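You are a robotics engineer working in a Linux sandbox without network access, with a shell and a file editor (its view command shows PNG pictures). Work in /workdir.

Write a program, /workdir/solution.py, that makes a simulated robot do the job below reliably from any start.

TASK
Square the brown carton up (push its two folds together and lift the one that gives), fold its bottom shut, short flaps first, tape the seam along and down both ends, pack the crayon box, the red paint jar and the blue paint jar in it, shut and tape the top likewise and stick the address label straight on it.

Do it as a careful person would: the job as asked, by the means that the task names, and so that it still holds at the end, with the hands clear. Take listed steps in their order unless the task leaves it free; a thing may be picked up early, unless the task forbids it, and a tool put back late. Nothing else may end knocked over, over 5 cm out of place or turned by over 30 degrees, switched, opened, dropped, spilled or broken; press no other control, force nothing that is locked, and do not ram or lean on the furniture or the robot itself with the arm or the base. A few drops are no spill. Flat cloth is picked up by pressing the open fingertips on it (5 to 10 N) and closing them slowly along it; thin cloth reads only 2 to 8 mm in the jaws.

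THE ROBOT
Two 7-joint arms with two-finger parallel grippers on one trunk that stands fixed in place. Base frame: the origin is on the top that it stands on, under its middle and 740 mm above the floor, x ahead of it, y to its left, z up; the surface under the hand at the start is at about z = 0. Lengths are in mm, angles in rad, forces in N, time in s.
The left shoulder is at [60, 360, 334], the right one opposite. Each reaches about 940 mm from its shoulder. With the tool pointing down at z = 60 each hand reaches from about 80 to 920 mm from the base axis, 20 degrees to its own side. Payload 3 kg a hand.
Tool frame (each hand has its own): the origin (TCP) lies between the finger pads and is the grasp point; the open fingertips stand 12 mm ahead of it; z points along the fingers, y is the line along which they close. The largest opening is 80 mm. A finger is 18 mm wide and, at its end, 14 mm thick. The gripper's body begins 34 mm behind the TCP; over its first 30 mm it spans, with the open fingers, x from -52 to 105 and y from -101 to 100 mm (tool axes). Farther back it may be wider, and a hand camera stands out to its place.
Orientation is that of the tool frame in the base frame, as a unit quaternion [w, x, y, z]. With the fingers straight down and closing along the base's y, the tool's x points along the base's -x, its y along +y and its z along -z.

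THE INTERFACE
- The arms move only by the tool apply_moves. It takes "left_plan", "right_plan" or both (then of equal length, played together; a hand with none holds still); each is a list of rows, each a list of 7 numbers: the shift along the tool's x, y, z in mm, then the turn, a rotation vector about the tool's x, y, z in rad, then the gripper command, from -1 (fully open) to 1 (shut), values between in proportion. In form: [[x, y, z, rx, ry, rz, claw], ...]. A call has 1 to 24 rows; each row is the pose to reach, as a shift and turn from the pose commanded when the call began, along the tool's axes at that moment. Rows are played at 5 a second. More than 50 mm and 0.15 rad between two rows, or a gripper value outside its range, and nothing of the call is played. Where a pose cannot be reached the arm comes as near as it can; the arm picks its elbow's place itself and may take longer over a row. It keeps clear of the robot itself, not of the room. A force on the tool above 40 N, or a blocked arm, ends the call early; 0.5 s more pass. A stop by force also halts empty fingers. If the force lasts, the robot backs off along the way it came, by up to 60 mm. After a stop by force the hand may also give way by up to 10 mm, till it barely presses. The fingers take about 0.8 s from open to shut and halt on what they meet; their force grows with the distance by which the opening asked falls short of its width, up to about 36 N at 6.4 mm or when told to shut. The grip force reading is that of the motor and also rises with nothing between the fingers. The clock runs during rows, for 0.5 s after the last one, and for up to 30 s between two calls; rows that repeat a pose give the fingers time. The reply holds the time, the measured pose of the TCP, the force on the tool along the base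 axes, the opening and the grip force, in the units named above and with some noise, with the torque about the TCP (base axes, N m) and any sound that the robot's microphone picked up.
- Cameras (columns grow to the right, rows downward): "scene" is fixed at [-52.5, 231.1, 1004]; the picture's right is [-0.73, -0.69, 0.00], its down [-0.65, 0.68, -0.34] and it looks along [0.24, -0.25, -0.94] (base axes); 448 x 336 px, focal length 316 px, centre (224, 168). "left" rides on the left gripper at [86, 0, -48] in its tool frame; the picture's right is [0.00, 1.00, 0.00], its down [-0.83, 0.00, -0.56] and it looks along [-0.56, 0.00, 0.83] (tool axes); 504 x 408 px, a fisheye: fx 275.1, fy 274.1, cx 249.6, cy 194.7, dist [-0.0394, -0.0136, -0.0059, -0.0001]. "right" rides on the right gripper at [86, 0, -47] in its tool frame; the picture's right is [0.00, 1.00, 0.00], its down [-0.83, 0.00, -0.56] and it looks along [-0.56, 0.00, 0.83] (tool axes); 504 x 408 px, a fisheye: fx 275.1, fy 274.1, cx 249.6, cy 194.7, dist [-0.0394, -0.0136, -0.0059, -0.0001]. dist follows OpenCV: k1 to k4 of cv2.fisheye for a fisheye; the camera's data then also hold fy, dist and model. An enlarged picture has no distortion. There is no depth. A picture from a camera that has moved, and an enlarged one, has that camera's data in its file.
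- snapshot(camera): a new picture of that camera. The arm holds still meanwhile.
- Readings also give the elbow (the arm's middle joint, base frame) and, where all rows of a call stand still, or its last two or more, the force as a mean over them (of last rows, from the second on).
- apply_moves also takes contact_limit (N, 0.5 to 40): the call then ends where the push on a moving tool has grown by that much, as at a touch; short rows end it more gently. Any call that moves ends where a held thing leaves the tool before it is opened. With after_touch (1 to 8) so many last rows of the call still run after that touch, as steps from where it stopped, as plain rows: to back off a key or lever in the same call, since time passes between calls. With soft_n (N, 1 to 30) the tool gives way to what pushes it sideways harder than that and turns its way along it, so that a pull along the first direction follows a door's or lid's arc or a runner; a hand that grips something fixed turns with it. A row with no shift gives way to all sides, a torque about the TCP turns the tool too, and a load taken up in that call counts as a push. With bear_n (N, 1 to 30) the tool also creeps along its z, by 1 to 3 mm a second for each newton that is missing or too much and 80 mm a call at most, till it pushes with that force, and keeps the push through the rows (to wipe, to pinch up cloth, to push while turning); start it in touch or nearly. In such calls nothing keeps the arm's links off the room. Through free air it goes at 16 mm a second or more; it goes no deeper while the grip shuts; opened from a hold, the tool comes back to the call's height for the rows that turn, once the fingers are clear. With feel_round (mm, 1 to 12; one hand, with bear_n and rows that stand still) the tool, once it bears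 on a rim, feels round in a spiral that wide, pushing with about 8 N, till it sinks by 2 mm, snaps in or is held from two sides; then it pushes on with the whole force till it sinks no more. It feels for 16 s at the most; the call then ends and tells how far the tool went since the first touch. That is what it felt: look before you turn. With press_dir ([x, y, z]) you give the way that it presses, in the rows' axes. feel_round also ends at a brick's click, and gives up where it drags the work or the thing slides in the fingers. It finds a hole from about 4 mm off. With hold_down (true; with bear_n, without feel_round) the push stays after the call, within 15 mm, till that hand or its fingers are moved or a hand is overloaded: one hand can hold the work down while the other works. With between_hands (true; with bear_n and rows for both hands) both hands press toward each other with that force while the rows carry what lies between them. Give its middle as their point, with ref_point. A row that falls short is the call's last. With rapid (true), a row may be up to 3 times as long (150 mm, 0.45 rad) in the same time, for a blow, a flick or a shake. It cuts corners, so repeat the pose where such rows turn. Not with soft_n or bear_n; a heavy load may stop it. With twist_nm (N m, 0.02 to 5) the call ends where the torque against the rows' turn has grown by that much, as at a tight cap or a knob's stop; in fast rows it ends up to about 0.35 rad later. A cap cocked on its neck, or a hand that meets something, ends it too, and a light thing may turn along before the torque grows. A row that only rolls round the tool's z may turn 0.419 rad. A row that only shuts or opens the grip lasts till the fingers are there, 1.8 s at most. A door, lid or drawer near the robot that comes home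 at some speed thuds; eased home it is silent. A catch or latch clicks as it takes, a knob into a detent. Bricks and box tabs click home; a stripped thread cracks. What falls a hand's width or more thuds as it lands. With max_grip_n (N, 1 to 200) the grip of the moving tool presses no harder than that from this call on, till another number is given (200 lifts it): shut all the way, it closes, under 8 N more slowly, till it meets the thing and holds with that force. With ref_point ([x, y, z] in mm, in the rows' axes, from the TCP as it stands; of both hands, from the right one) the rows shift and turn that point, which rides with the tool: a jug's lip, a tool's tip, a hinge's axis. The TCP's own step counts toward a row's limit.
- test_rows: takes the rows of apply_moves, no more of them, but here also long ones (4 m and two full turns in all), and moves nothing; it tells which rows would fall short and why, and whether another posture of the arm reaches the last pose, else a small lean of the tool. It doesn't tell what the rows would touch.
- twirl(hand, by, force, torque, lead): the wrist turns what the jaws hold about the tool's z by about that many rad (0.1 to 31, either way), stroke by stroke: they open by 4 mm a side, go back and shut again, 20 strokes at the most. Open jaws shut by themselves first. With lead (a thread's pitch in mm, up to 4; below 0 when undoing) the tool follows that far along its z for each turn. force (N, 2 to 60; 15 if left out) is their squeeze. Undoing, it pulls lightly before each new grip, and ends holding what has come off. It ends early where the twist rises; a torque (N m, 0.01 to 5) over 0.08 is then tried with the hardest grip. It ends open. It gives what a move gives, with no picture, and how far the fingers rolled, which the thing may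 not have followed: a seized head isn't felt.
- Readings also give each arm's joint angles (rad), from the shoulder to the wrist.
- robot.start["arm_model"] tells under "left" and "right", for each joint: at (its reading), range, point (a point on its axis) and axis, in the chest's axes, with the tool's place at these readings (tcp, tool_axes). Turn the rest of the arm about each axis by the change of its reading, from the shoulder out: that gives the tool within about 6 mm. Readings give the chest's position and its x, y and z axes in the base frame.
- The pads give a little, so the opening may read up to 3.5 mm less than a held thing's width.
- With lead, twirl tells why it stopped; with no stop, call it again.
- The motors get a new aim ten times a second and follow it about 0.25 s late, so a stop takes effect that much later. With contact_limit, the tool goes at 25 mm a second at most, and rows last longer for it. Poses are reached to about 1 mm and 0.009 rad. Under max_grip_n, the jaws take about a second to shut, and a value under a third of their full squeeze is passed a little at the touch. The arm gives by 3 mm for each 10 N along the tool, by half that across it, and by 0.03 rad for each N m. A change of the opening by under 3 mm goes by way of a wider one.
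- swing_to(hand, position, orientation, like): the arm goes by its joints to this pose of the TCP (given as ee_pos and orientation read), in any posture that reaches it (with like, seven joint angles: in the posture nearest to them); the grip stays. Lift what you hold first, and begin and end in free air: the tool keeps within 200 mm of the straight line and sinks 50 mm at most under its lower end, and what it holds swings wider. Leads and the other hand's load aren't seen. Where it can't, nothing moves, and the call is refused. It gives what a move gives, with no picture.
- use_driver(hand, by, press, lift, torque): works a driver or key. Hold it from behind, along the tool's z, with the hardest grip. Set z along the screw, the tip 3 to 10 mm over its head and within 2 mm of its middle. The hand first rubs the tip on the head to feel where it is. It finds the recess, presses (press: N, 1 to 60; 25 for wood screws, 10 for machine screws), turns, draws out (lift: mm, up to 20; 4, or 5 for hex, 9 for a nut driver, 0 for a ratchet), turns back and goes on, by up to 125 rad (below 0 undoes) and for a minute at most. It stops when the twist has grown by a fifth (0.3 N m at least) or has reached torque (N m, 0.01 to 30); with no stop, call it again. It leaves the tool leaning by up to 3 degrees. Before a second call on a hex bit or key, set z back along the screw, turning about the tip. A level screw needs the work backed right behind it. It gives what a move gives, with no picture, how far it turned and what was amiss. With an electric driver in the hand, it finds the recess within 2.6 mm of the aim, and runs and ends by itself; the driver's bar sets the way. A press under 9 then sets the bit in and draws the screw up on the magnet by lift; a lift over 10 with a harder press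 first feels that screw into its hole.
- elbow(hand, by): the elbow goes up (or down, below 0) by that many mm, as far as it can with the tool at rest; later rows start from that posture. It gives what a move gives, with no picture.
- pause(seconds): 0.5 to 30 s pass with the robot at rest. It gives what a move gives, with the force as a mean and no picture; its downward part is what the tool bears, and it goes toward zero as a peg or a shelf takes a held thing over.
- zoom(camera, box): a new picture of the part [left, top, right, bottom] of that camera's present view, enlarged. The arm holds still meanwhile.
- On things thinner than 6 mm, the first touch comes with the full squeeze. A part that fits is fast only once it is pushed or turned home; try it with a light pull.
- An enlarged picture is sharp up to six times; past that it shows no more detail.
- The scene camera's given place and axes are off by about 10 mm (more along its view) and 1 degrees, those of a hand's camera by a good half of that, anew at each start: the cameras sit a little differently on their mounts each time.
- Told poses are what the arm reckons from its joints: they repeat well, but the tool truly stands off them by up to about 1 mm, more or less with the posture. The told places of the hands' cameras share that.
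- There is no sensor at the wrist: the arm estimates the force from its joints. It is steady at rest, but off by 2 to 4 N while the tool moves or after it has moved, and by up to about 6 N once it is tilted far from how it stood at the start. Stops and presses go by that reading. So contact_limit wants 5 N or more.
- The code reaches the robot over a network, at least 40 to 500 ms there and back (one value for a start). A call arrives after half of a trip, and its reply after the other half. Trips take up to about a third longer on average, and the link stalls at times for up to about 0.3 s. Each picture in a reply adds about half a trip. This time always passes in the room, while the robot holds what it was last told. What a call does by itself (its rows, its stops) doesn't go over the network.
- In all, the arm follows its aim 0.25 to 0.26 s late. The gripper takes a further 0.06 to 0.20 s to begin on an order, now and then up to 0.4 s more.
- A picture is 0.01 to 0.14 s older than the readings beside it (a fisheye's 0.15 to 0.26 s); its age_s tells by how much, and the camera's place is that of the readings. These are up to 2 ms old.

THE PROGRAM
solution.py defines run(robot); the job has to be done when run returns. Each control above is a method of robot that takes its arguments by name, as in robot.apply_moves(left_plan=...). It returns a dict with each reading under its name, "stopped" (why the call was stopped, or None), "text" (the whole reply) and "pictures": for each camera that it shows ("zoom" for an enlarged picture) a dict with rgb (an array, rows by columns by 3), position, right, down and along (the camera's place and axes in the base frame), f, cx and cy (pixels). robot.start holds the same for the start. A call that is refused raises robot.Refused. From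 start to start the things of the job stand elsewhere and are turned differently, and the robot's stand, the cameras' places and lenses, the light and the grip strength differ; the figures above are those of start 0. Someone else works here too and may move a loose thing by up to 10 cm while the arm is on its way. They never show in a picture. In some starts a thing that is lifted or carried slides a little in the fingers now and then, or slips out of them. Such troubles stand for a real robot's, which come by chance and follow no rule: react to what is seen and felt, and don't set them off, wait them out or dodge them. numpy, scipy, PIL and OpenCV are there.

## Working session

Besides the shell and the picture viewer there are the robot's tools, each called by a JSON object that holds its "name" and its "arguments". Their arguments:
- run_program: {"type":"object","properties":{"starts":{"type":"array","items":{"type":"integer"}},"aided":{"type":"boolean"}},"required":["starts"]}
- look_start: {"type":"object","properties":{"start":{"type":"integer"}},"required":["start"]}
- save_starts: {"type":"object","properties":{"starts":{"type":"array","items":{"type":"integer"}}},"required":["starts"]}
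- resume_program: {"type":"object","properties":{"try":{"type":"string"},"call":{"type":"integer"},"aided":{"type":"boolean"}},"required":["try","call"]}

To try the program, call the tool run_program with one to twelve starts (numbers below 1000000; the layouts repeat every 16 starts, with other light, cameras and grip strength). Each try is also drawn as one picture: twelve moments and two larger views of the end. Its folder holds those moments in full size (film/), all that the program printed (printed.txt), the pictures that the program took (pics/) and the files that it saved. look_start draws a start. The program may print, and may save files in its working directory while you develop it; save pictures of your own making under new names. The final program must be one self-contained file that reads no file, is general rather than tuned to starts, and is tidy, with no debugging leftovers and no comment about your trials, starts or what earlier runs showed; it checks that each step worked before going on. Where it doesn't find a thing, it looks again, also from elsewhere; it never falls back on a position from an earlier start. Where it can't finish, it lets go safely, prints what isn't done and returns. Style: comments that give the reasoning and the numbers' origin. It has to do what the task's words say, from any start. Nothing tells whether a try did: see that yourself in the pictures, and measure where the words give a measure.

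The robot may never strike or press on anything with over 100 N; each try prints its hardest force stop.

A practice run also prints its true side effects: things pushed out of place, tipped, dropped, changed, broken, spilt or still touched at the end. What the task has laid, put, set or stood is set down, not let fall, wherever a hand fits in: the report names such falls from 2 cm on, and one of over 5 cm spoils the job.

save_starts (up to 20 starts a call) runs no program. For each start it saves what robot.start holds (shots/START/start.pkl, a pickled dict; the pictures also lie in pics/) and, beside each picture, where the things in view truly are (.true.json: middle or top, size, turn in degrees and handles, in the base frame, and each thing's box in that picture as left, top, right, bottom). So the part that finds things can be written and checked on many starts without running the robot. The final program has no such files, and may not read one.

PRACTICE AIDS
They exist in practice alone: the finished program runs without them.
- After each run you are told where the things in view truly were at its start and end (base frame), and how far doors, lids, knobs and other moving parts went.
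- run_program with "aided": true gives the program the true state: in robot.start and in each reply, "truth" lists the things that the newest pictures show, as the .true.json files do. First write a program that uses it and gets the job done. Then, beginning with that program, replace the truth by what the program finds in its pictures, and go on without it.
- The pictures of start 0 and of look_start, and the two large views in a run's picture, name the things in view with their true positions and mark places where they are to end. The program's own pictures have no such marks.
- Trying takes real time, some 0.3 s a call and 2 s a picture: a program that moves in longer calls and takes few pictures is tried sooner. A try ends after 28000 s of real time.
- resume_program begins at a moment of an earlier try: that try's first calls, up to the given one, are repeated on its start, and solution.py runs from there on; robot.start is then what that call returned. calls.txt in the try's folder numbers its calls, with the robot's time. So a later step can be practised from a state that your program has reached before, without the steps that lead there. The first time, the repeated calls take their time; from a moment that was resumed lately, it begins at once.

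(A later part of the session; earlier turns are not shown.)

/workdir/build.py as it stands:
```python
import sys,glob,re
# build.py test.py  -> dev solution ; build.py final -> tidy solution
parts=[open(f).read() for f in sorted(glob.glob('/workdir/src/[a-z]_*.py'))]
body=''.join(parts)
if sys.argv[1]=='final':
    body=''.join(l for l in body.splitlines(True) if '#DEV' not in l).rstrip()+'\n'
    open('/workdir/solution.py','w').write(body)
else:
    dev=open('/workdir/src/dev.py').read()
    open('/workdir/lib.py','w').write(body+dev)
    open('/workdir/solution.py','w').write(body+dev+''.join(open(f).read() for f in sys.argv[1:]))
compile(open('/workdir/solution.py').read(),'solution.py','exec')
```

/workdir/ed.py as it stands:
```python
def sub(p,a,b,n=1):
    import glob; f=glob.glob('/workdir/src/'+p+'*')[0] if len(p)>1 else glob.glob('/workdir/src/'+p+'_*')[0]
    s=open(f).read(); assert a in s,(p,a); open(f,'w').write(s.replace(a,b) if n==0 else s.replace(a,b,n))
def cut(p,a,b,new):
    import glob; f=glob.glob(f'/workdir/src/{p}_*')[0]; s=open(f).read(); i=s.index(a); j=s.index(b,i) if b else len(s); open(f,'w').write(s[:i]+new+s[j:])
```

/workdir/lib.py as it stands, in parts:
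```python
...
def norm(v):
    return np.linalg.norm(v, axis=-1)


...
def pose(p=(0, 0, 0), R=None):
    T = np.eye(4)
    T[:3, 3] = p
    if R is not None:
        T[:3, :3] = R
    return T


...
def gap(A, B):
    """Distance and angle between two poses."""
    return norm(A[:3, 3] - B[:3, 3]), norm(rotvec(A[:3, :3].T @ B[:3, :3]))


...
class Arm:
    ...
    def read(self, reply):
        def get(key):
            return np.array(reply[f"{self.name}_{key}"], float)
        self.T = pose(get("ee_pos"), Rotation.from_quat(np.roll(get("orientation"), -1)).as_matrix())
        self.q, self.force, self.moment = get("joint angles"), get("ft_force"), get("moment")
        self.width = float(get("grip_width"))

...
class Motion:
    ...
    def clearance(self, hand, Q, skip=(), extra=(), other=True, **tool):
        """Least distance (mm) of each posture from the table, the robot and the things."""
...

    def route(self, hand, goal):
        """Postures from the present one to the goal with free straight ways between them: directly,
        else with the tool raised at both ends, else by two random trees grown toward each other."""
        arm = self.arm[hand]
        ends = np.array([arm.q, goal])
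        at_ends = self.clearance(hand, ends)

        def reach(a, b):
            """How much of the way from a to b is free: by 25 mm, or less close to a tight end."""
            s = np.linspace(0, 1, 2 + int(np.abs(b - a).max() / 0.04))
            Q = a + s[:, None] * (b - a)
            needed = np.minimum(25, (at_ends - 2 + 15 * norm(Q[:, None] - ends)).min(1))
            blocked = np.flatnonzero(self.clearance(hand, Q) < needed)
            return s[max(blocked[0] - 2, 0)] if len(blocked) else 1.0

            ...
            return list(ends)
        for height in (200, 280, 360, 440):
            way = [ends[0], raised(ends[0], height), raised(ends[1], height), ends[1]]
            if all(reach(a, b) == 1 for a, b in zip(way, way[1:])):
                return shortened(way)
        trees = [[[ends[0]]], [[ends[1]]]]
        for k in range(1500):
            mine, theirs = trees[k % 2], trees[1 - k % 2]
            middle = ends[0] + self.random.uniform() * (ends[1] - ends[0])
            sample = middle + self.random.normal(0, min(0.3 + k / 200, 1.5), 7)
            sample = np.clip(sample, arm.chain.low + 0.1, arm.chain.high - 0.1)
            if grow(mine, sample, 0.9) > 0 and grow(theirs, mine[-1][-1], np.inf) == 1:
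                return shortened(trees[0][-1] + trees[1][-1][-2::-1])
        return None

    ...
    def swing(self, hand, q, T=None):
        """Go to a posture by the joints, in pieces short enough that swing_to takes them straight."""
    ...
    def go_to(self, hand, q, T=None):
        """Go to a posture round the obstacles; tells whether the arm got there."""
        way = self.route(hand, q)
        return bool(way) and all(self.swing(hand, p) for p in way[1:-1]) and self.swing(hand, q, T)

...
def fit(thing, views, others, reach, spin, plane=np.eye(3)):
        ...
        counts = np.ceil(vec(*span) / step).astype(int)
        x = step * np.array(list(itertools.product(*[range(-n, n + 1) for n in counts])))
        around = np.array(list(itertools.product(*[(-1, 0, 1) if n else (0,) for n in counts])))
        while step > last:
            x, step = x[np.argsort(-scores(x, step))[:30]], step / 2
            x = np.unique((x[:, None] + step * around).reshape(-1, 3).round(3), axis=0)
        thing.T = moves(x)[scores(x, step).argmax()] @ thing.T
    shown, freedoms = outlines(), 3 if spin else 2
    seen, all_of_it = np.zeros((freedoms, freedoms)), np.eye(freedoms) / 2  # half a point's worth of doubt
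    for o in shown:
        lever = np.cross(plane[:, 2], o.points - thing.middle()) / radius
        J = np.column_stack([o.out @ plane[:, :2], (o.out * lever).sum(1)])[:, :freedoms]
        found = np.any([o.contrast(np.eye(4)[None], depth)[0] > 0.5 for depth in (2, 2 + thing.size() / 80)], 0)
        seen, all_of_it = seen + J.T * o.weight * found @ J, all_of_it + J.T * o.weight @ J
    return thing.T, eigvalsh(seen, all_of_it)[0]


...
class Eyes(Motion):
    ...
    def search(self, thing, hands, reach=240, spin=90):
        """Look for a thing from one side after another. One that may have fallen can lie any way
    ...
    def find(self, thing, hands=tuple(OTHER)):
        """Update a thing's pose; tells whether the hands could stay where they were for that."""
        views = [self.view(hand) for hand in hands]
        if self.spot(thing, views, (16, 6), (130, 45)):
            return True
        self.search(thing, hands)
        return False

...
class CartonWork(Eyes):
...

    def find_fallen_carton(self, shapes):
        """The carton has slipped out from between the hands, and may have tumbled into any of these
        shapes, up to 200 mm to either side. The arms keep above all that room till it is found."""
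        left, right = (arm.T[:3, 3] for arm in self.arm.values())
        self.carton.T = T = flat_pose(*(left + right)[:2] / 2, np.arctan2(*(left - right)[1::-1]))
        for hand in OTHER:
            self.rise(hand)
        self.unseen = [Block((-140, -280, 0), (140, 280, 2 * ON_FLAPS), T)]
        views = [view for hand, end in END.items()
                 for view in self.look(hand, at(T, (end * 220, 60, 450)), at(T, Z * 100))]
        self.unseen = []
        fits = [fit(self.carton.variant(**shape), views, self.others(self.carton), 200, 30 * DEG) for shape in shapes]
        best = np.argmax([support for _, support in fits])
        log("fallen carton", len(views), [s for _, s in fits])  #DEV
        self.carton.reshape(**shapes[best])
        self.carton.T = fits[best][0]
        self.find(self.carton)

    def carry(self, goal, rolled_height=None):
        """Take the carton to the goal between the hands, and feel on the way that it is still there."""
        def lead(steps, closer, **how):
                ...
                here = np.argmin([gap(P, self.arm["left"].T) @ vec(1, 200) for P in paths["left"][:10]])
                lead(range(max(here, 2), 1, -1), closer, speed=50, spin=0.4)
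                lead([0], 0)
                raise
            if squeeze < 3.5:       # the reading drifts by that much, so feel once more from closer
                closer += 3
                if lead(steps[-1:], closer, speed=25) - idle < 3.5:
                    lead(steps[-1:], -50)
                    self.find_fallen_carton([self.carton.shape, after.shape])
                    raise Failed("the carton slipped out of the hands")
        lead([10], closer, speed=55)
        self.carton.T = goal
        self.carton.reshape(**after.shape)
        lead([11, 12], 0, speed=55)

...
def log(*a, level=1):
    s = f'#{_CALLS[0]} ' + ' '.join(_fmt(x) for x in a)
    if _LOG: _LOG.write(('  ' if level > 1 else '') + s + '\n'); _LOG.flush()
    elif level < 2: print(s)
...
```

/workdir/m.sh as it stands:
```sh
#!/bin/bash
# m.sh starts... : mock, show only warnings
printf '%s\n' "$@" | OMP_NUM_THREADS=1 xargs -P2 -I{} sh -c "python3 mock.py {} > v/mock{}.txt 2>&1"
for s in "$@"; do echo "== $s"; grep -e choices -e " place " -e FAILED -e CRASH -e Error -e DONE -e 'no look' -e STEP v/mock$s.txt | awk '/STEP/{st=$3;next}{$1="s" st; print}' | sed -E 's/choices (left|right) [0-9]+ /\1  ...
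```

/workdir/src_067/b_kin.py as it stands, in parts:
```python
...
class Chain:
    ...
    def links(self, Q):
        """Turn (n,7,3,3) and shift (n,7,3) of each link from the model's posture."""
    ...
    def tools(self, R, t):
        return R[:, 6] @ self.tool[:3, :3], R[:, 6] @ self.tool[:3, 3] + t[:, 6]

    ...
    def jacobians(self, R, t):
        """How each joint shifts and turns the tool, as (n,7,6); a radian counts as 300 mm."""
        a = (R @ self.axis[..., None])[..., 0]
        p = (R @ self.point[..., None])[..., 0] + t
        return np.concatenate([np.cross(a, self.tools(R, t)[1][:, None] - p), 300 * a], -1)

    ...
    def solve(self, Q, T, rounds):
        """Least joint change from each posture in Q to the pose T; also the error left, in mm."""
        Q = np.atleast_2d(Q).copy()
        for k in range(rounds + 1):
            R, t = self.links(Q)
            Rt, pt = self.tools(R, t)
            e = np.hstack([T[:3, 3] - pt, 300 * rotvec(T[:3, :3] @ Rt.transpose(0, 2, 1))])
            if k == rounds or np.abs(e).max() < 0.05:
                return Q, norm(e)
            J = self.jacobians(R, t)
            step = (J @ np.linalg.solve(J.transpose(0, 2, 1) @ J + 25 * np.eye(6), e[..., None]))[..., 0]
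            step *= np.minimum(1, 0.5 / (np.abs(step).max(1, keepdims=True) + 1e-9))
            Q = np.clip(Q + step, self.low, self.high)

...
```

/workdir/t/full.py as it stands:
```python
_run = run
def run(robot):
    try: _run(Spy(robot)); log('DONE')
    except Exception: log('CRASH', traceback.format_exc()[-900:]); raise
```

```bash
cd /workdir; python3 - <<'EOF'
import glob,re,numpy as np
for f in ['runs/075_start4','runs/075_start7','runs/074_start13','runs/074_start14','runs/062_start130','runs/062_start133']:
    L=open(f+'/log.txt').read().splitlines(); held=False; out=[]
    for l in L:
        if 'take tape gun' in l: held=True; out.append('\n TAKE')
        if 'INJECT gun' in l: out.append('INJ'); held=False
        m=re.search(r'(swing|rows) right (?:t \S+ )?\[(.*?)\]',l)
        if held and m:
            p=np.array(m[2].split(),float)
            if m[1]=='swing': out.append('%d,%d,%d'%tuple(p))
            elif out[-1]!='..': out.append('..')
            if ' w 4' in l: held=False
    print(f[5:],' '.join(out))
EOF
grep -h "spot tape gun 240 sup 0.[6-9]" runs/075_start[47]/log.txt | cut -c1-110 | head -3; grep -h "passed its limit" runs/075_start11/log.txt | cut -c1-260
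```

```text
075_start4 
 TAKE .. 275,-648,166 369,-673,277 INJ
075_start7 
 TAKE .. 274,-708,298 259,-814,281 319,-895,335 437,-880,409 545,-755,442 INJ
074_start13 
 TAKE .. 193,-737,148 279,-861,262 402,-872,431 520,-758,456 571,-586,400 538,-446,269 .. 290,121,274 474,-2,340 608,-272,367 530,-557,267 448,-614,208 312,-606,132 ..
074_start14 
 TAKE .. 284,-663,300 284,-799,297 378,-869,372 507,-792,439 576,-607,409 538,-448,268 .. 410,155,384 495,-9,328 570,-180,324 557,-423,252 531,-493,238 424,-611,180 312,-605,133 ..
062_start130 
 TAKE .. 271,-678,296 261,-796,291 328,-883,357 448,-869,441 556,-739,473 594,-562,413 556,-436,269 .. 296,122,276 219,169,330 551,-64,404 572,-505,300 493,-592,236 311,-606,132 .. 
 TAKE .. 462,-539,166 582,-368,282 643,-460,324 646,-484,359 650,-507,385 651,-500,399 647,-507,416 603,-464,351 529,-449,200 .. 387,138,341 473,-9,271 558,-172,252 544,-414,187 459,-537,145 376,-605,129 311,-606,132 .. 
 TAKE .. 224,-596,132 ..
062_start133 
 TAKE .. 285,-663,298 284,-786,301 352,-869,369 463,-849,450 559,-725,478 591,-557,413 555,-439,268 .. 193,76,210 347,21,283 547,-142,380 582,-479,246 531,-457,194 525,-493,199 508,-513,164 488,-512,125 484,-498,122 500,-497,180 311,-605,132 .. 
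 TAKE .. 398,-629,199 493,-544,209 512,-338,245 563,-377,325 553,-417,295 529,-449,200 .. 432,75,238 542,-63,275 612,-321,283 546,-486,213 408,-554,130 311,-605,132 .. 
 TAKE .. 235,-590,132 ..
#194 spot tape gun 240 sup 0.68 [415.4 -723.1] -119.4 moved 83.8 ERR [-2.25 -1.67] -0.63 z 27.0 tilt 176
#193 spot tape gun 240 sup 0.83 [640.6 -767.7] 115.3 moved 172.0 ERR [1.37 1.09] 0.66 z 27.0 tilt 176
#62 rows right t 133.2 [468.8 -454.2 14.6] err [0.07 -0.02 7.09] 0.00 F [-0.40 -2.10 0.80] w 50.0 q [-0.55 0.43 0.28 2.52 0.59 0.34 0.74] stopped in row 11 (right hand): the force on the tool passed its limit at 40 N (the readings are from after the stop)
```

```bash
cd /workdir && python3 lg.py 075_start11 2 58 72 | grep -v -e swing -e choices | sed -E 's/ q \[[^]]*\]//' | cut -c1-170; sed -n '/^class Chain/,$p' src/b_kin.py | head -75
```

```text
== runs/075_start11
59 s spot carton 16 sup 0.98 [475.5 -264.0] -92.0 moved 2.30 ERR [-2.01 -1.06] 0.04 z 2.00
60 s rows left t 127.1 [482.3 -74.9 18.8] err [0.07 0.20 0.27] 0.00 F [-1.00 -0.40 1.00] w 50.0 None
60 s rows right t 127.1 [468.5 -454.0 20.2] err [-0.23 0.18 0.69] 0.00 F [-1.20 0.50 0.80] w 50.0 None
61 s rows left t 130.5 [482.3 -74.6 13.8] err [0.07 0.50 7.27] 0.00 F [-0.80 -1.20 1.70] w 50.0 row 13 (left hand): touch
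61 s table left 0.04 [-0.80 -1.20 1.70]
62 s rows right t 133.2 [468.8 -454.2 14.6] err [0.07 -0.02 7.09] 0.00 F [-0.40 -2.10 0.80] w 50.0 row 11 (right hand): the force on the tool passed its limit at 40 N (th
62 s table right 0.02 [-0.40 -2.10 0.80]
63 s rows left t 135.1 [482.4 -80.0 14.5] err [0.35 0.10 0.06] 0.00 F [0.20 0.30 -0.20] w 50.0 None
63 s rows right t 135.1 [468.8 -449.6 17.6] err [-0.11 -0.41 -0.36] 0.00 F [0.70 -3.00 0.40] w 50.0 None
64 s rows left t 136.4 [484.2 -84.0 14.4] err [2.69 11.1 -0.26] 0.01 F [-2.60 28.2 6.00] w 50.0 None
64 s rows right t 136.4 [470.1 -445.2 20.1] err [0.66 -11.0 2.35] 0.02 F [-1.40 -29.3 1.50] w 50.0 None
64 s edges [-169.3 2.27 3.61] [169.0 1.15 10.9] [-1.20 57.5 4.50]
65 s rows left t 139.5 [482.9 -82.2 14.1] err [1.07 4.05 -0.67] 0.01 F [-0.80 8.90 1.10] w 50.0 None
65 s rows right t 139.5 [470.5 -427.9 78.0] err [0.72 -3.15 1.83] 0.00 F [-2.80 -11.7 3.80] w 50.0 None
65 s span 330.7 [2.00 20.6 -2.70]
66 s rows left t 145.0 [481.8 -99.4 97.1] err [0.45 0.40 0.31] 0.01 F [0.30 3.70 -0.80] w 50.2 None
66 s rows right t 145.0 [473.1 -350.9 145.0] err [0.66 -0.94 2.41] 0.00 F [0.10 -4.20 4.00] w 50.0 None
67 s rows left t 148.5 [478.5 -167.4 175.8] err [-0.42 0.51 -0.10] 0.01 F [-0.40 1.70 0.30] w 50.2 None
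67 s rows right t 148.5 [472.5 -353.3 138.8] err [0.17 -0.30 1.09] 0.01 F [-0.60 -4.10 1.20] w 50.0 None
68 s rows left t 152.2 [478.5 -191.0 189.3] err [0.44 0.99 -0.29] 0.01 F [0.80 4.00 1.60] w 50.0 None
68 s rows right t 152.2 [472.3 -354.4 135.7] err [-0.02 -0.95 -0.60] 0.00 F [-1.00 -5.90 -0.50] w 50.0 None
70 s rows left t 189.0 [482.5 -86.0 68.9] err [0.65 -0.37 0.22] 0.00 F [0.30 1.30 1.60] w 50.0 None
70 s rows right t 189.0 [472.6 -351.6 145.5] err [0.22 0.04 0.85] 0.00 F [1.60 -0.60 0.70] w 50.0 None
71 s rows right t 191.1 [470.6 -401.6 144.8] err [-0.00 0.01 0.15] 0.00 F [-1.70 -0.90 0.60] w 50.0 None
72 s rows left t 195.2 [483.3 -54.3 18.3] err [0.27 -1.70 0.32] 0.01 F [0.00 0.30 0.50] w 50.0 None
class Chain:
    """One arm's kinematics from robot.start["arm_model"]; works on many postures at once."""

    def __init__(self, model, chest):
        self.q0 = vec(*model["at"])
        self.low, self.high = np.array(model["range"]).T
        self.point = at(chest, model["point"])
        self.axis = unit(np.array(model["axis"]) @ chest[:3, :3].T)
        tool_axes = Rotation.from_matrix(np.array(model["tool_axes"]).T).as_matrix()
        self.tool = chest @ pose(model["tcp"], tool_axes)
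        self.cross = np.array([np.cross(a, np.eye(3)).T for a in self.axis])
        self.shoulder = self.point[1]
        # Links as spheres: tubes of 60 mm radius, joint housings 65 mm to either side. The arms
        # mirror each other: the forearm's thin half runs on the side toward the other arm.
        p, a = self.point, self.axis
        upper, fore = unit(p[2] - p[1]), a[4] * np.sign(a[4] @ (p[4] - p[3]))
        back = -self.tool[:3, 2]
        at_elbow, at_wrist = -np.sign(self.shoulder[1]) * a[[3, 5]]
        balls = [(0, p[1] + s * a[1], 64) for s in (-65, 0, 65)]
        balls += [(0, p[1] - s * Z, 62) for s in (80, 150)]
        balls += [(1, p[1] + s * upper, 60) for s in (110, 170, 225)]
        balls += [(2, (p[2] + p[3]) / 2 - 40 * upper + 35 * at_elbow, 60)]
        balls += [(2, p[3] + s * at_elbow, 58) for s in (-55, 0, 55)]
        balls += [(3, (p[3] + p[4]) / 2 - 152 * fore - 35 * at_elbow, 60)]
        balls += [(4, p[4] - s * fore, 58) for s in (300, 250, 200)]
        balls += [(4, p[4] - s * fore + d * at_wrist, r) for s, d, r in ((140, 55, 42), (75, 80, 40), (0, 80, 54))]
        balls += [(5, p[4] + 10 * at_wrist, 56)]
        balls += [(5, p[6] + s * back, 48) for s in (70, 110, 145)]
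        self.link = np.array([b[0] for b in balls])
        self.centre = np.array([b[1] for b in balls])
        self.radius = np.array([b[2] for b in balls], float)

    def links(self, Q):
        """Turn (n,7,3,3) and shift (n,7,3) of each link from the model's posture."""
        d = np.atleast_2d(Q) - self.q0
        s, c = np.sin(d)[..., None, None], np.cos(d)[..., None, None]
        own = np.eye(3) + s * self.cross + (1 - c) * (self.cross @ self.cross)
        shift = self.point - (own @ self.point[..., None])[..., 0]
        R, t = own.copy(), shift.copy()
        for j in range(1, 7):
            R[:, j] = R[:, j - 1] @ own[:, j]
            t[:, j] = t[:, j - 1] + (R[:, j - 1] @ shift[:, j, :, None])[..., 0]
        return R, t

    def tools(self, R, t):
        return R[:, 6] @ self.tool[:3, :3], R[:, 6] @ self.tool[:3, 3] + t[:, 6]

    def tool_pose(self, q):
        Rt, pt = self.tools(*self.links(q))
        return pose(pt[0], Rt[0])

    def elbow(self, q):
        R, t = self.links(q)
        return R[0, 3] @ self.point[3] + t[0, 3]

    def jacobians(self, R, t):
        """How each joint shifts and turns the tool, as (n,7,6); a radian counts as 300 mm."""
        a = (R @ self.axis[..., None])[..., 0]
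        p = (R @ self.point[..., None])[..., 0] + t
        return np.concatenate([np.cross(a, self.tools(R, t)[1][:, None] - p), 300 * a], -1)

    def agility(self, Q):
        """How far (mm) a radian of joint motion takes the tool in its worst direction."""
        return np.linalg.svd(self.jacobians(*self.links(Q)), compute_uv=False)[:, -1]

    def solve(self, Q, T, rounds):
        """Least joint change from each posture in Q to the pose T; also the error left, in mm."""
        Q = np.atleast_2d(Q).copy()
        for k in range(rounds + 1):
            R, t = self.links(Q)
            Rt, pt = self.tools(R, t)
            e = np.hstack([T[:3, 3] - pt, 300 * rotvec(T[:3, :3] @ Rt.transpose(0, 2, 1))])
            if k == rounds or np.abs(e).max() < 0.05:
                return Q, norm(e)
            J = self.jacobians(R, t)
```

```bash
cd /workdir && sed -n '/    def solve/,$p' src/b_kin.py | tail -28; cat mock.py | cut -c1-220
```

```text
            step *= np.minimum(1, 0.5 / (np.abs(step).max(1, keepdims=True) + 1e-9))
            Q = np.clip(Q + step, self.low, self.high)

    def all_postures(self, T, seeds):
        """Postures that reach the pose T, some 0.1 rad apart. With seven joints they form curves,
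        which are walked along from the solutions that the seeds lead to."""
        found = np.zeros((0, 7))
        Q, error = self.solve(seeds, T, 40)
        while True:
            known = len(found)
            for q in Q[error < 0.5]:
                if np.abs(found - q).max(1).min(initial=1) > 0.07:
                    found = np.vstack([found, q])
            new = found[known:]
            if not len(new):
                return found
            idle = 0.16 * np.linalg.svd(self.jacobians(*self.links(new)))[0][:, :, -1]
            Q, error = self.solve(np.clip(np.vstack([new + idle, new - idle]), self.low, self.high), T, 6)

    def balls(self, Q, on_tool):
        """Centres (n,m,3) and radii of the links' spheres, followed by those on the tool."""
        R, t = self.links(Q)
        Rt, pt = self.tools(R, t)
        arm = (R[:, self.link] @ self.centre[..., None])[..., 0] + t[:, self.link]
        hand = on_tool[:, :3] @ Rt.transpose(0, 2, 1) + pt[:, None]
        return np.concatenate([arm, hand], 1), np.concatenate([self.radius, on_tool[:, 3]])


import sys,pickle,runpy,numpy as np
from scipy.spatial.transform import Rotation
import lib
from lib import *
from tr import truth
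class Mock:
    class Refused(Exception): pass
    def __init__(s,start):
        s.start=pickle.load(open(f'/workdir/shots/{start}/start.pkl','rb')); s.tr=truth(start); s.start['truth']=s.tr
        s.a={h:Arm(h,s.start) for h in OTHER}; s.t=0; s.n=0; s.trace=[]
    def rep(s,stopped=None):
        r={'stopped':stopped,'t':round(s.t,1),'text':'','pictures':{}}; s.n+=1
        for h,a in s.a.items():
            T=a.chain.tool_pose(a.q)
            r.update({h+'_ee_pos':T[:3,3],h+'_orientation':np.roll(Rotation.from_matrix(T[:3,:3]).as_quat(),1),h+'_joint angles':a.q,h+'_ft_force':[0,0,0],h+'_moment':[0,0,0],h+'_grip_width':a.opening})
        return r
    def swing_to(s,hand,position,orientation,like=None):
        a=s.a[hand]; a.aim=pose(position,Rotation.from_quat(np.roll(orientation,-1)).as_matrix())
        a.q=a.chain.solve(np.array(like),a.aim,20)[0][0]; s.t+=1.5; return s.rep()
    def apply_moves(s,left_plan=None,right_plan=None,**k):
        for h,p in (('left',left_plan),('right',right_plan)):
            if p is None: continue
            a=s.a[h]; A=a.aim; assert 1<=len(p)<=24
            for row in p:
                T=A@pose(row[:3],turn(row[3:6],1)); d=gap(T,a.aim); assert d[0]<=50.01 and d[1]<=0.1501,d
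                a.aim=T; a.q=a.chain.solve(a.q,T,8)[0][0]; a.opening=(1-row[6])*40
            n=len(p)
        s.t+=n/5+.5
        return s.rep('the force on the tool changed by as much as was asked' if k.get('contact_limit',99)<=6 else None)
    def pause(s,seconds): s.t+=seconds; return s.rep()
    def snapshot(s,camera): r=s.rep(); r['pictures']={camera:s.start['pictures'][camera]}; return r
    def zoom(s,camera,box): r=s.rep(); r['pictures']={'zoom':s.start['pictures']['scene']}; return r
if __name__=='__main__':
    m=Mock(int(sys.argv[1]))
    if len(sys.argv)>2:
        import re
        for line in ''.join(open(f'runs/{r}_start{sys.argv[1]}/log.txt').read() for r in sys.argv[2:]).splitlines():
            k=re.search(r'(?:rows|swing) (left|right).* q \[(.*?)\]',line)
            if k: a=m.a[k[1]]; a.q=np.array(k[2].split(),float); a.aim=a.chain.tool_pose(a.q)
        m.start.update({k:v for k,v in m.rep().items() if k!='pictures'})
    g=runpy.run_path('/workdir/solution.py'); g['run'].__globals__['MOCK']=True
    g['run'](m); print('mock ok',m.t,'s',m.n,'calls')
```

```bash
cd /workdir && sed -n '/    def solve/,/def all_postures/p' src/b_kin.py | tail -8; cat > q2.py <<'EOF'
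from ed import *
sub('b','''    def solve(self, Q, T, rounds):
        """Least joint change from each posture in Q to the pose T; also the error left, in mm."""
        Q = np.atleast_2d(Q).copy()
''','''    def solve(self, Q, T, rounds, freedoms=6):
        """Least joint change from each posture in Q to the pose T, or with 3 freedoms to its place
        alone; also the error left, in mm."""
        Q = np.atleast_2d(Q).copy()
''')
sub('b','''Rt.transpose(0, 2, 1))])
            if k == rounds''','''Rt.transpose(0, 2, 1))])[:, :freedoms]
            if k == rounds''')
sub('b','''            J = self.jacobians(R, t)
''','''            J = self.jacobians(R, t)[..., :freedoms]
''')
sub('b','np.eye(6)','np.eye(freedoms)')
sub('c','''    def route(self, hand, goal):
        """Postures from the present one to the goal with free straight ways between them: directly,
        else with the tool raised at both ends, else by two random trees grown toward each other."""
        arm = self.arm[hand]
        ends = np.array([arm.q, goal])
        at_ends = self.clearance(hand, ends)
''','''    def route(self, hand, goal, leeway=np.inf):
        """Postures from the present one to the goal with free straight ways between them: directly,
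        else with the tool raised at both ends, else by two random trees grown toward each other.
        The tool keeps within `leeway` mm of a line that runs 50 mm above its two ends."""
        arm = self.arm[hand]
        ends = np.array([arm.q, goal])
        at_ends = self.clearance(hand, ends)
        line = np.linspace(*arm.chain.places(ends), 20) + 50 * Z
''')
sub('c','''            blocked = np.flatnonzero(self.clearance(hand, Q) < needed)
''','''            astray = cdist(arm.chain.places(Q), line).min(1) > leeway
            blocked = np.flatnonzero(astray | (self.clearance(hand, Q) < needed))
''')
sub('c','''            middle = ends[0] + self.random.uniform() * (ends[1] - ends[0])
            sample = middle + self.random.normal(0, min(0.3 + k / 200, 1.5), 7)
''','''            s = self.random.uniform()
            sample = ends[0] + s * (ends[1] - ends[0]) + self.random.normal(0, min(0.3 + k / 200, 1.5), 7)
            if leeway < np.inf:
                sample = arm.chain.solve(sample, pose(line[int(s * len(line))]), 6, freedoms=3)[0][0]
''')
sub('c','''        """Go to a posture round the obstacles; tells whether the arm got there."""
        way = self.route(hand, q)
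''','''        """Go to a posture round the obstacles; tells whether the arm got there. A load is not swung
        wide if that can be helped, so that it would fall within reach."""
        way = self.arm[hand].held and self.route(hand, q, 130) or self.route(hand, q)
        if way and self.arm[hand].held: dev_route(self, hand, way)  #DEV
''')
sub('b','''    def tool_pose(self, q):''','''    def places(self, Q):
        return self.tools(*self.links(Q))[1]

    def tool_pose(self, q):''')
sub('g','''                    self.find_fallen_carton([self.carton.shape, after.shape])
''','''                    self.fetch_back([self.carton.shape, after.shape])
''')
sub('g','def find_fallen_carton(self, shapes):','def fetch_back(self, shapes):')
sub('g','''The arms keep above all that room till it is found."""
        left, right = (arm.T[:3, 3] for arm in self.arm.values())
        self.carton.T = T =''','''The arms keep above all that room till it is found;
        then they take it back to where they could turn it."""
        origin, (left, right) = self.carton.T, (arm.T[:3, 3] for arm in self.arm.values())
        self.carton.T = T =''')
sub('g','''        self.carton.T = fits[best][0]
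        self.find(self.carton)
''','''        self.carton.T = fits[best][0]
        self.find(self.carton)
        if best == 0 and gap(self.carton.T, origin)[0] > 40:
            self.carry(origin)
''')
open('src/dev.py','a').write('''
def dev_route(m, hand, way):
    P = m.arm[hand].chain.places(np.vstack([np.linspace(a, b, 10) for a, b in zip(way, way[1:])]))
    log('route', m.arm[hand].held.name, len(way), 'stray', round(cdist(P, np.linspace(P[0], P[-1], 20) + 50 * Z).min(1).max()), 'len', round(norm(np.diff(P, axis=0)).sum()), 'rad', float(np.abs(np.diff(way, axis=0)).max(1).sum()), 'y', round(P[:, 1].min()), round(P[:, 1].max()), 'x', round(P[:, 0].max()), 'z', round(P[:, 2].max()), 'cpu', round(time.process_time()))
''')
EOF
python3 q2.py; python3 build.py t/full.py; ./m.sh 4 11 7 13; for s in 4 11 7 13; do grep route v/mock$s.txt | cut -d' ' -f3- ; echo; done
```

```text
            if k == rounds or np.abs(e).max() < 0.05:
                return Q, norm(e)
            J = self.jacobians(R, t)
            step = (J @ np.linalg.solve(J.transpose(0, 2, 1) @ J + 25 * np.eye(6), e[..., None]))[..., 0]
            step *= np.minimum(1, 0.5 / (np.abs(step).max(1, keepdims=True) + 1e-9))
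            Q = np.clip(Q + step, self.low, self.high)

    def all_postures(self, T, seeds):
== 4
s3 place [457.0 -146.0] 108.5 6;s6 place [443.0 -226.0] 108.0 6;s12 place [457.0 -146.0] 104.0 6;s17 place [300.0 -130.0] 100.0 6;s18 DONE;
== 11
s3 place [457.0 -146.0] 108.5 6;s6 place [443.0 -226.0] 108.0 6;s12 place [457.0 -146.0] 104.0 6;s17 place [290.0 -130.0] 100.0 6;s18 DONE;
== 7
s3 place [457.0 -146.0] 108.5 6;s6 place [443.0 -226.0] 108.0 6;s12 place [457.0 -146.0] 104.0 6;s17 place [290.0 -130.0] 100.0 6;s18 DONE;
== 13
s3 place [457.0 -146.0] 108.5 6;s6 place [443.0 -226.0] 108.0 6;s12 place [457.0 -146.0] 104.0 6;s17 place [290.0 -130.0] 100.0 6;s18 DONE;
tape gun 4 stray 128 len 729 rad 5.13 y -672 -441 x 624 z 378 cpu 34
tape gun 7 stray 126 len 905 rad 4.09 y -606 95 x 462 z 349 cpu 41
tape gun 5 stray 118 len 559 rad 5.11 y -666 -450 x 542 z 315 cpu 68
tape gun 5 stray 126 len 889 rad 5.42 y -606 101 x 482 z 268 cpu 73
tape gun 2 stray 51 len 81 rad 0.35 y -606 -596 x 312 z 133 cpu 76
label 4 stray 126 len 647 rad 2.82 y -118 160 x 400 z 380 cpu 81

tape gun 3 stray 126 len 577 rad 4.00 y -656 -443 x 553 z 349 cpu 32
tape gun 7 stray 126 len 956 rad 4.66 y -620 95 x 438 z 338 cpu 39
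tape gun 4 stray 126 len 556 rad 5.10 y -633 -450 x 542 z 327 cpu 67
tape gun 4 stray 118 len 881 rad 4.47 y -606 101 x 475 z 295 cpu 71
tape gun 2 stray 51 len 81 rad 0.35 y -606 -596 x 312 z 133 cpu 73
label 4 stray 81 len 640 rad 3.53 y -102 170 x 400 z 342 cpu 80

tape gun 4 stray 128 len 729 rad 5.13 y -672 -441 x 624 z 378 cpu 33
tape gun 7 stray 126 len 905 rad 4.09 y -606 95 x 463 z 349 cpu 40
tape gun 4 stray 129 len 601 rad 5.09 y -635 -450 x 573 z 347 cpu 69
tape gun 5 stray 103 len 935 rad 4.63 y -615 101 x 443 z 318 cpu 74
tape gun 4 stray 107 len 395 rad 3.56 y -688 -593 x 312 z 267 cpu 77
label 4 stray 120 len 541 rad 2.48 y -109 168 x 400 z 251 cpu 87

tape gun 4 stray 129 len 802 rad 5.13 y -664 -433 x 611 z 433 cpu 32
tape gun 7 stray 107 len 1034 rad 4.98 y -640 95 x 449 z 395 cpu 38
tape gun 4 stray 84 len 470 rad 5.17 y -633 -450 x 539 z 275 cpu 68
tape gun 4 stray 96 len 958 rad 4.75 y -628 101 x 413 z 274 cpu 72
tape gun 4 stray 104 len 375 rad 3.51 y -673 -594 x 312 z 253 cpu 77
label 5 stray 104 len 531 rad 2.84 y -104 168 x 402 z 243 cpu 85
```

```bash
cd /workdir && cat > q2.py <<'EOF'
from ed import *
sub('c','''        way = self.arm[hand].held and self.route(hand, q, 130) or self.route(hand, q)
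        if way and self.arm[hand].held: dev_route(self, hand, way)  #DEV
        return bool(way) and all(self.swing(hand, p) for p in way[1:-1]) and self.swing(hand, q, T)
''','''        for leeway in (90, 150, np.inf) if self.arm[hand].held else (np.inf,):
            way = self.route(hand, q, leeway)
            if way:
                if self.arm[hand].held: dev_route(self, hand, way)  #DEV
                return all(self.swing(hand, p) for p in way[1:-1]) and self.swing(hand, q, T)
        return False
''')
EOF
python3 q2.py; python3 build.py t/full.py; ./m.sh 4 13; for s in 4 13; do grep route v/mock$s.txt | cut -d' ' -f3- ; echo; done
```

```text
== 4
s3 place [457.0 -146.0] 108.5 6;s6 place [443.0 -226.0] 108.0 6;s12 place [457.0 -146.0] 104.0 6;s17 place [300.0 -130.0] 100.0 6;s18 DONE;
== 13
s3 place [457.0 -146.0] 108.5 6;s6 place [443.0 -226.0] 108.0 6;s12 place [457.0 -146.0] 104.0 6;s17 place [290.0 -130.0] 100.0 6;s18 DONE;
tape gun 5 stray 88 len 686 rad 5.55 y -596 -410 x 622 z 373 cpu 35
tape gun 7 stray 84 len 862 rad 5.86 y -618 95 x 410 z 322 cpu 43
tape gun 4 stray 85 len 512 rad 5.16 y -606 -444 x 537 z 300 cpu 70
tape gun 8 stray 89 len 943 rad 5.49 y -611 101 x 463 z 254 cpu 76
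tape gun 2 stray 51 len 81 rad 0.35 y -606 -596 x 312 z 132 cpu 78
label 5 stray 82 len 675 rad 2.75 y -121 160 x 400 z 335 cpu 83

tape gun 5 stray 88 len 614 rad 5.13 y -623 -443 x 570 z 376 cpu 36
tape gun 7 stray 87 len 947 rad 5.05 y -646 95 x 427 z 326 cpu 42
tape gun 5 stray 81 len 417 rad 5.10 y -658 -450 x 530 z 232 cpu 74
tape gun 5 stray 88 len 806 rad 4.94 y -606 101 x 438 z 276 cpu 80
tape gun 2 stray 51 len 81 rad 0.35 y -606 -596 x 312 z 132 cpu 82
label 5 stray 83 len 618 rad 3.94 y -103 168 x 402 z 296 cpu 99
```

```bash
cd /workdir && python3 build.py t/x8.py
```

```text
(no output)
```

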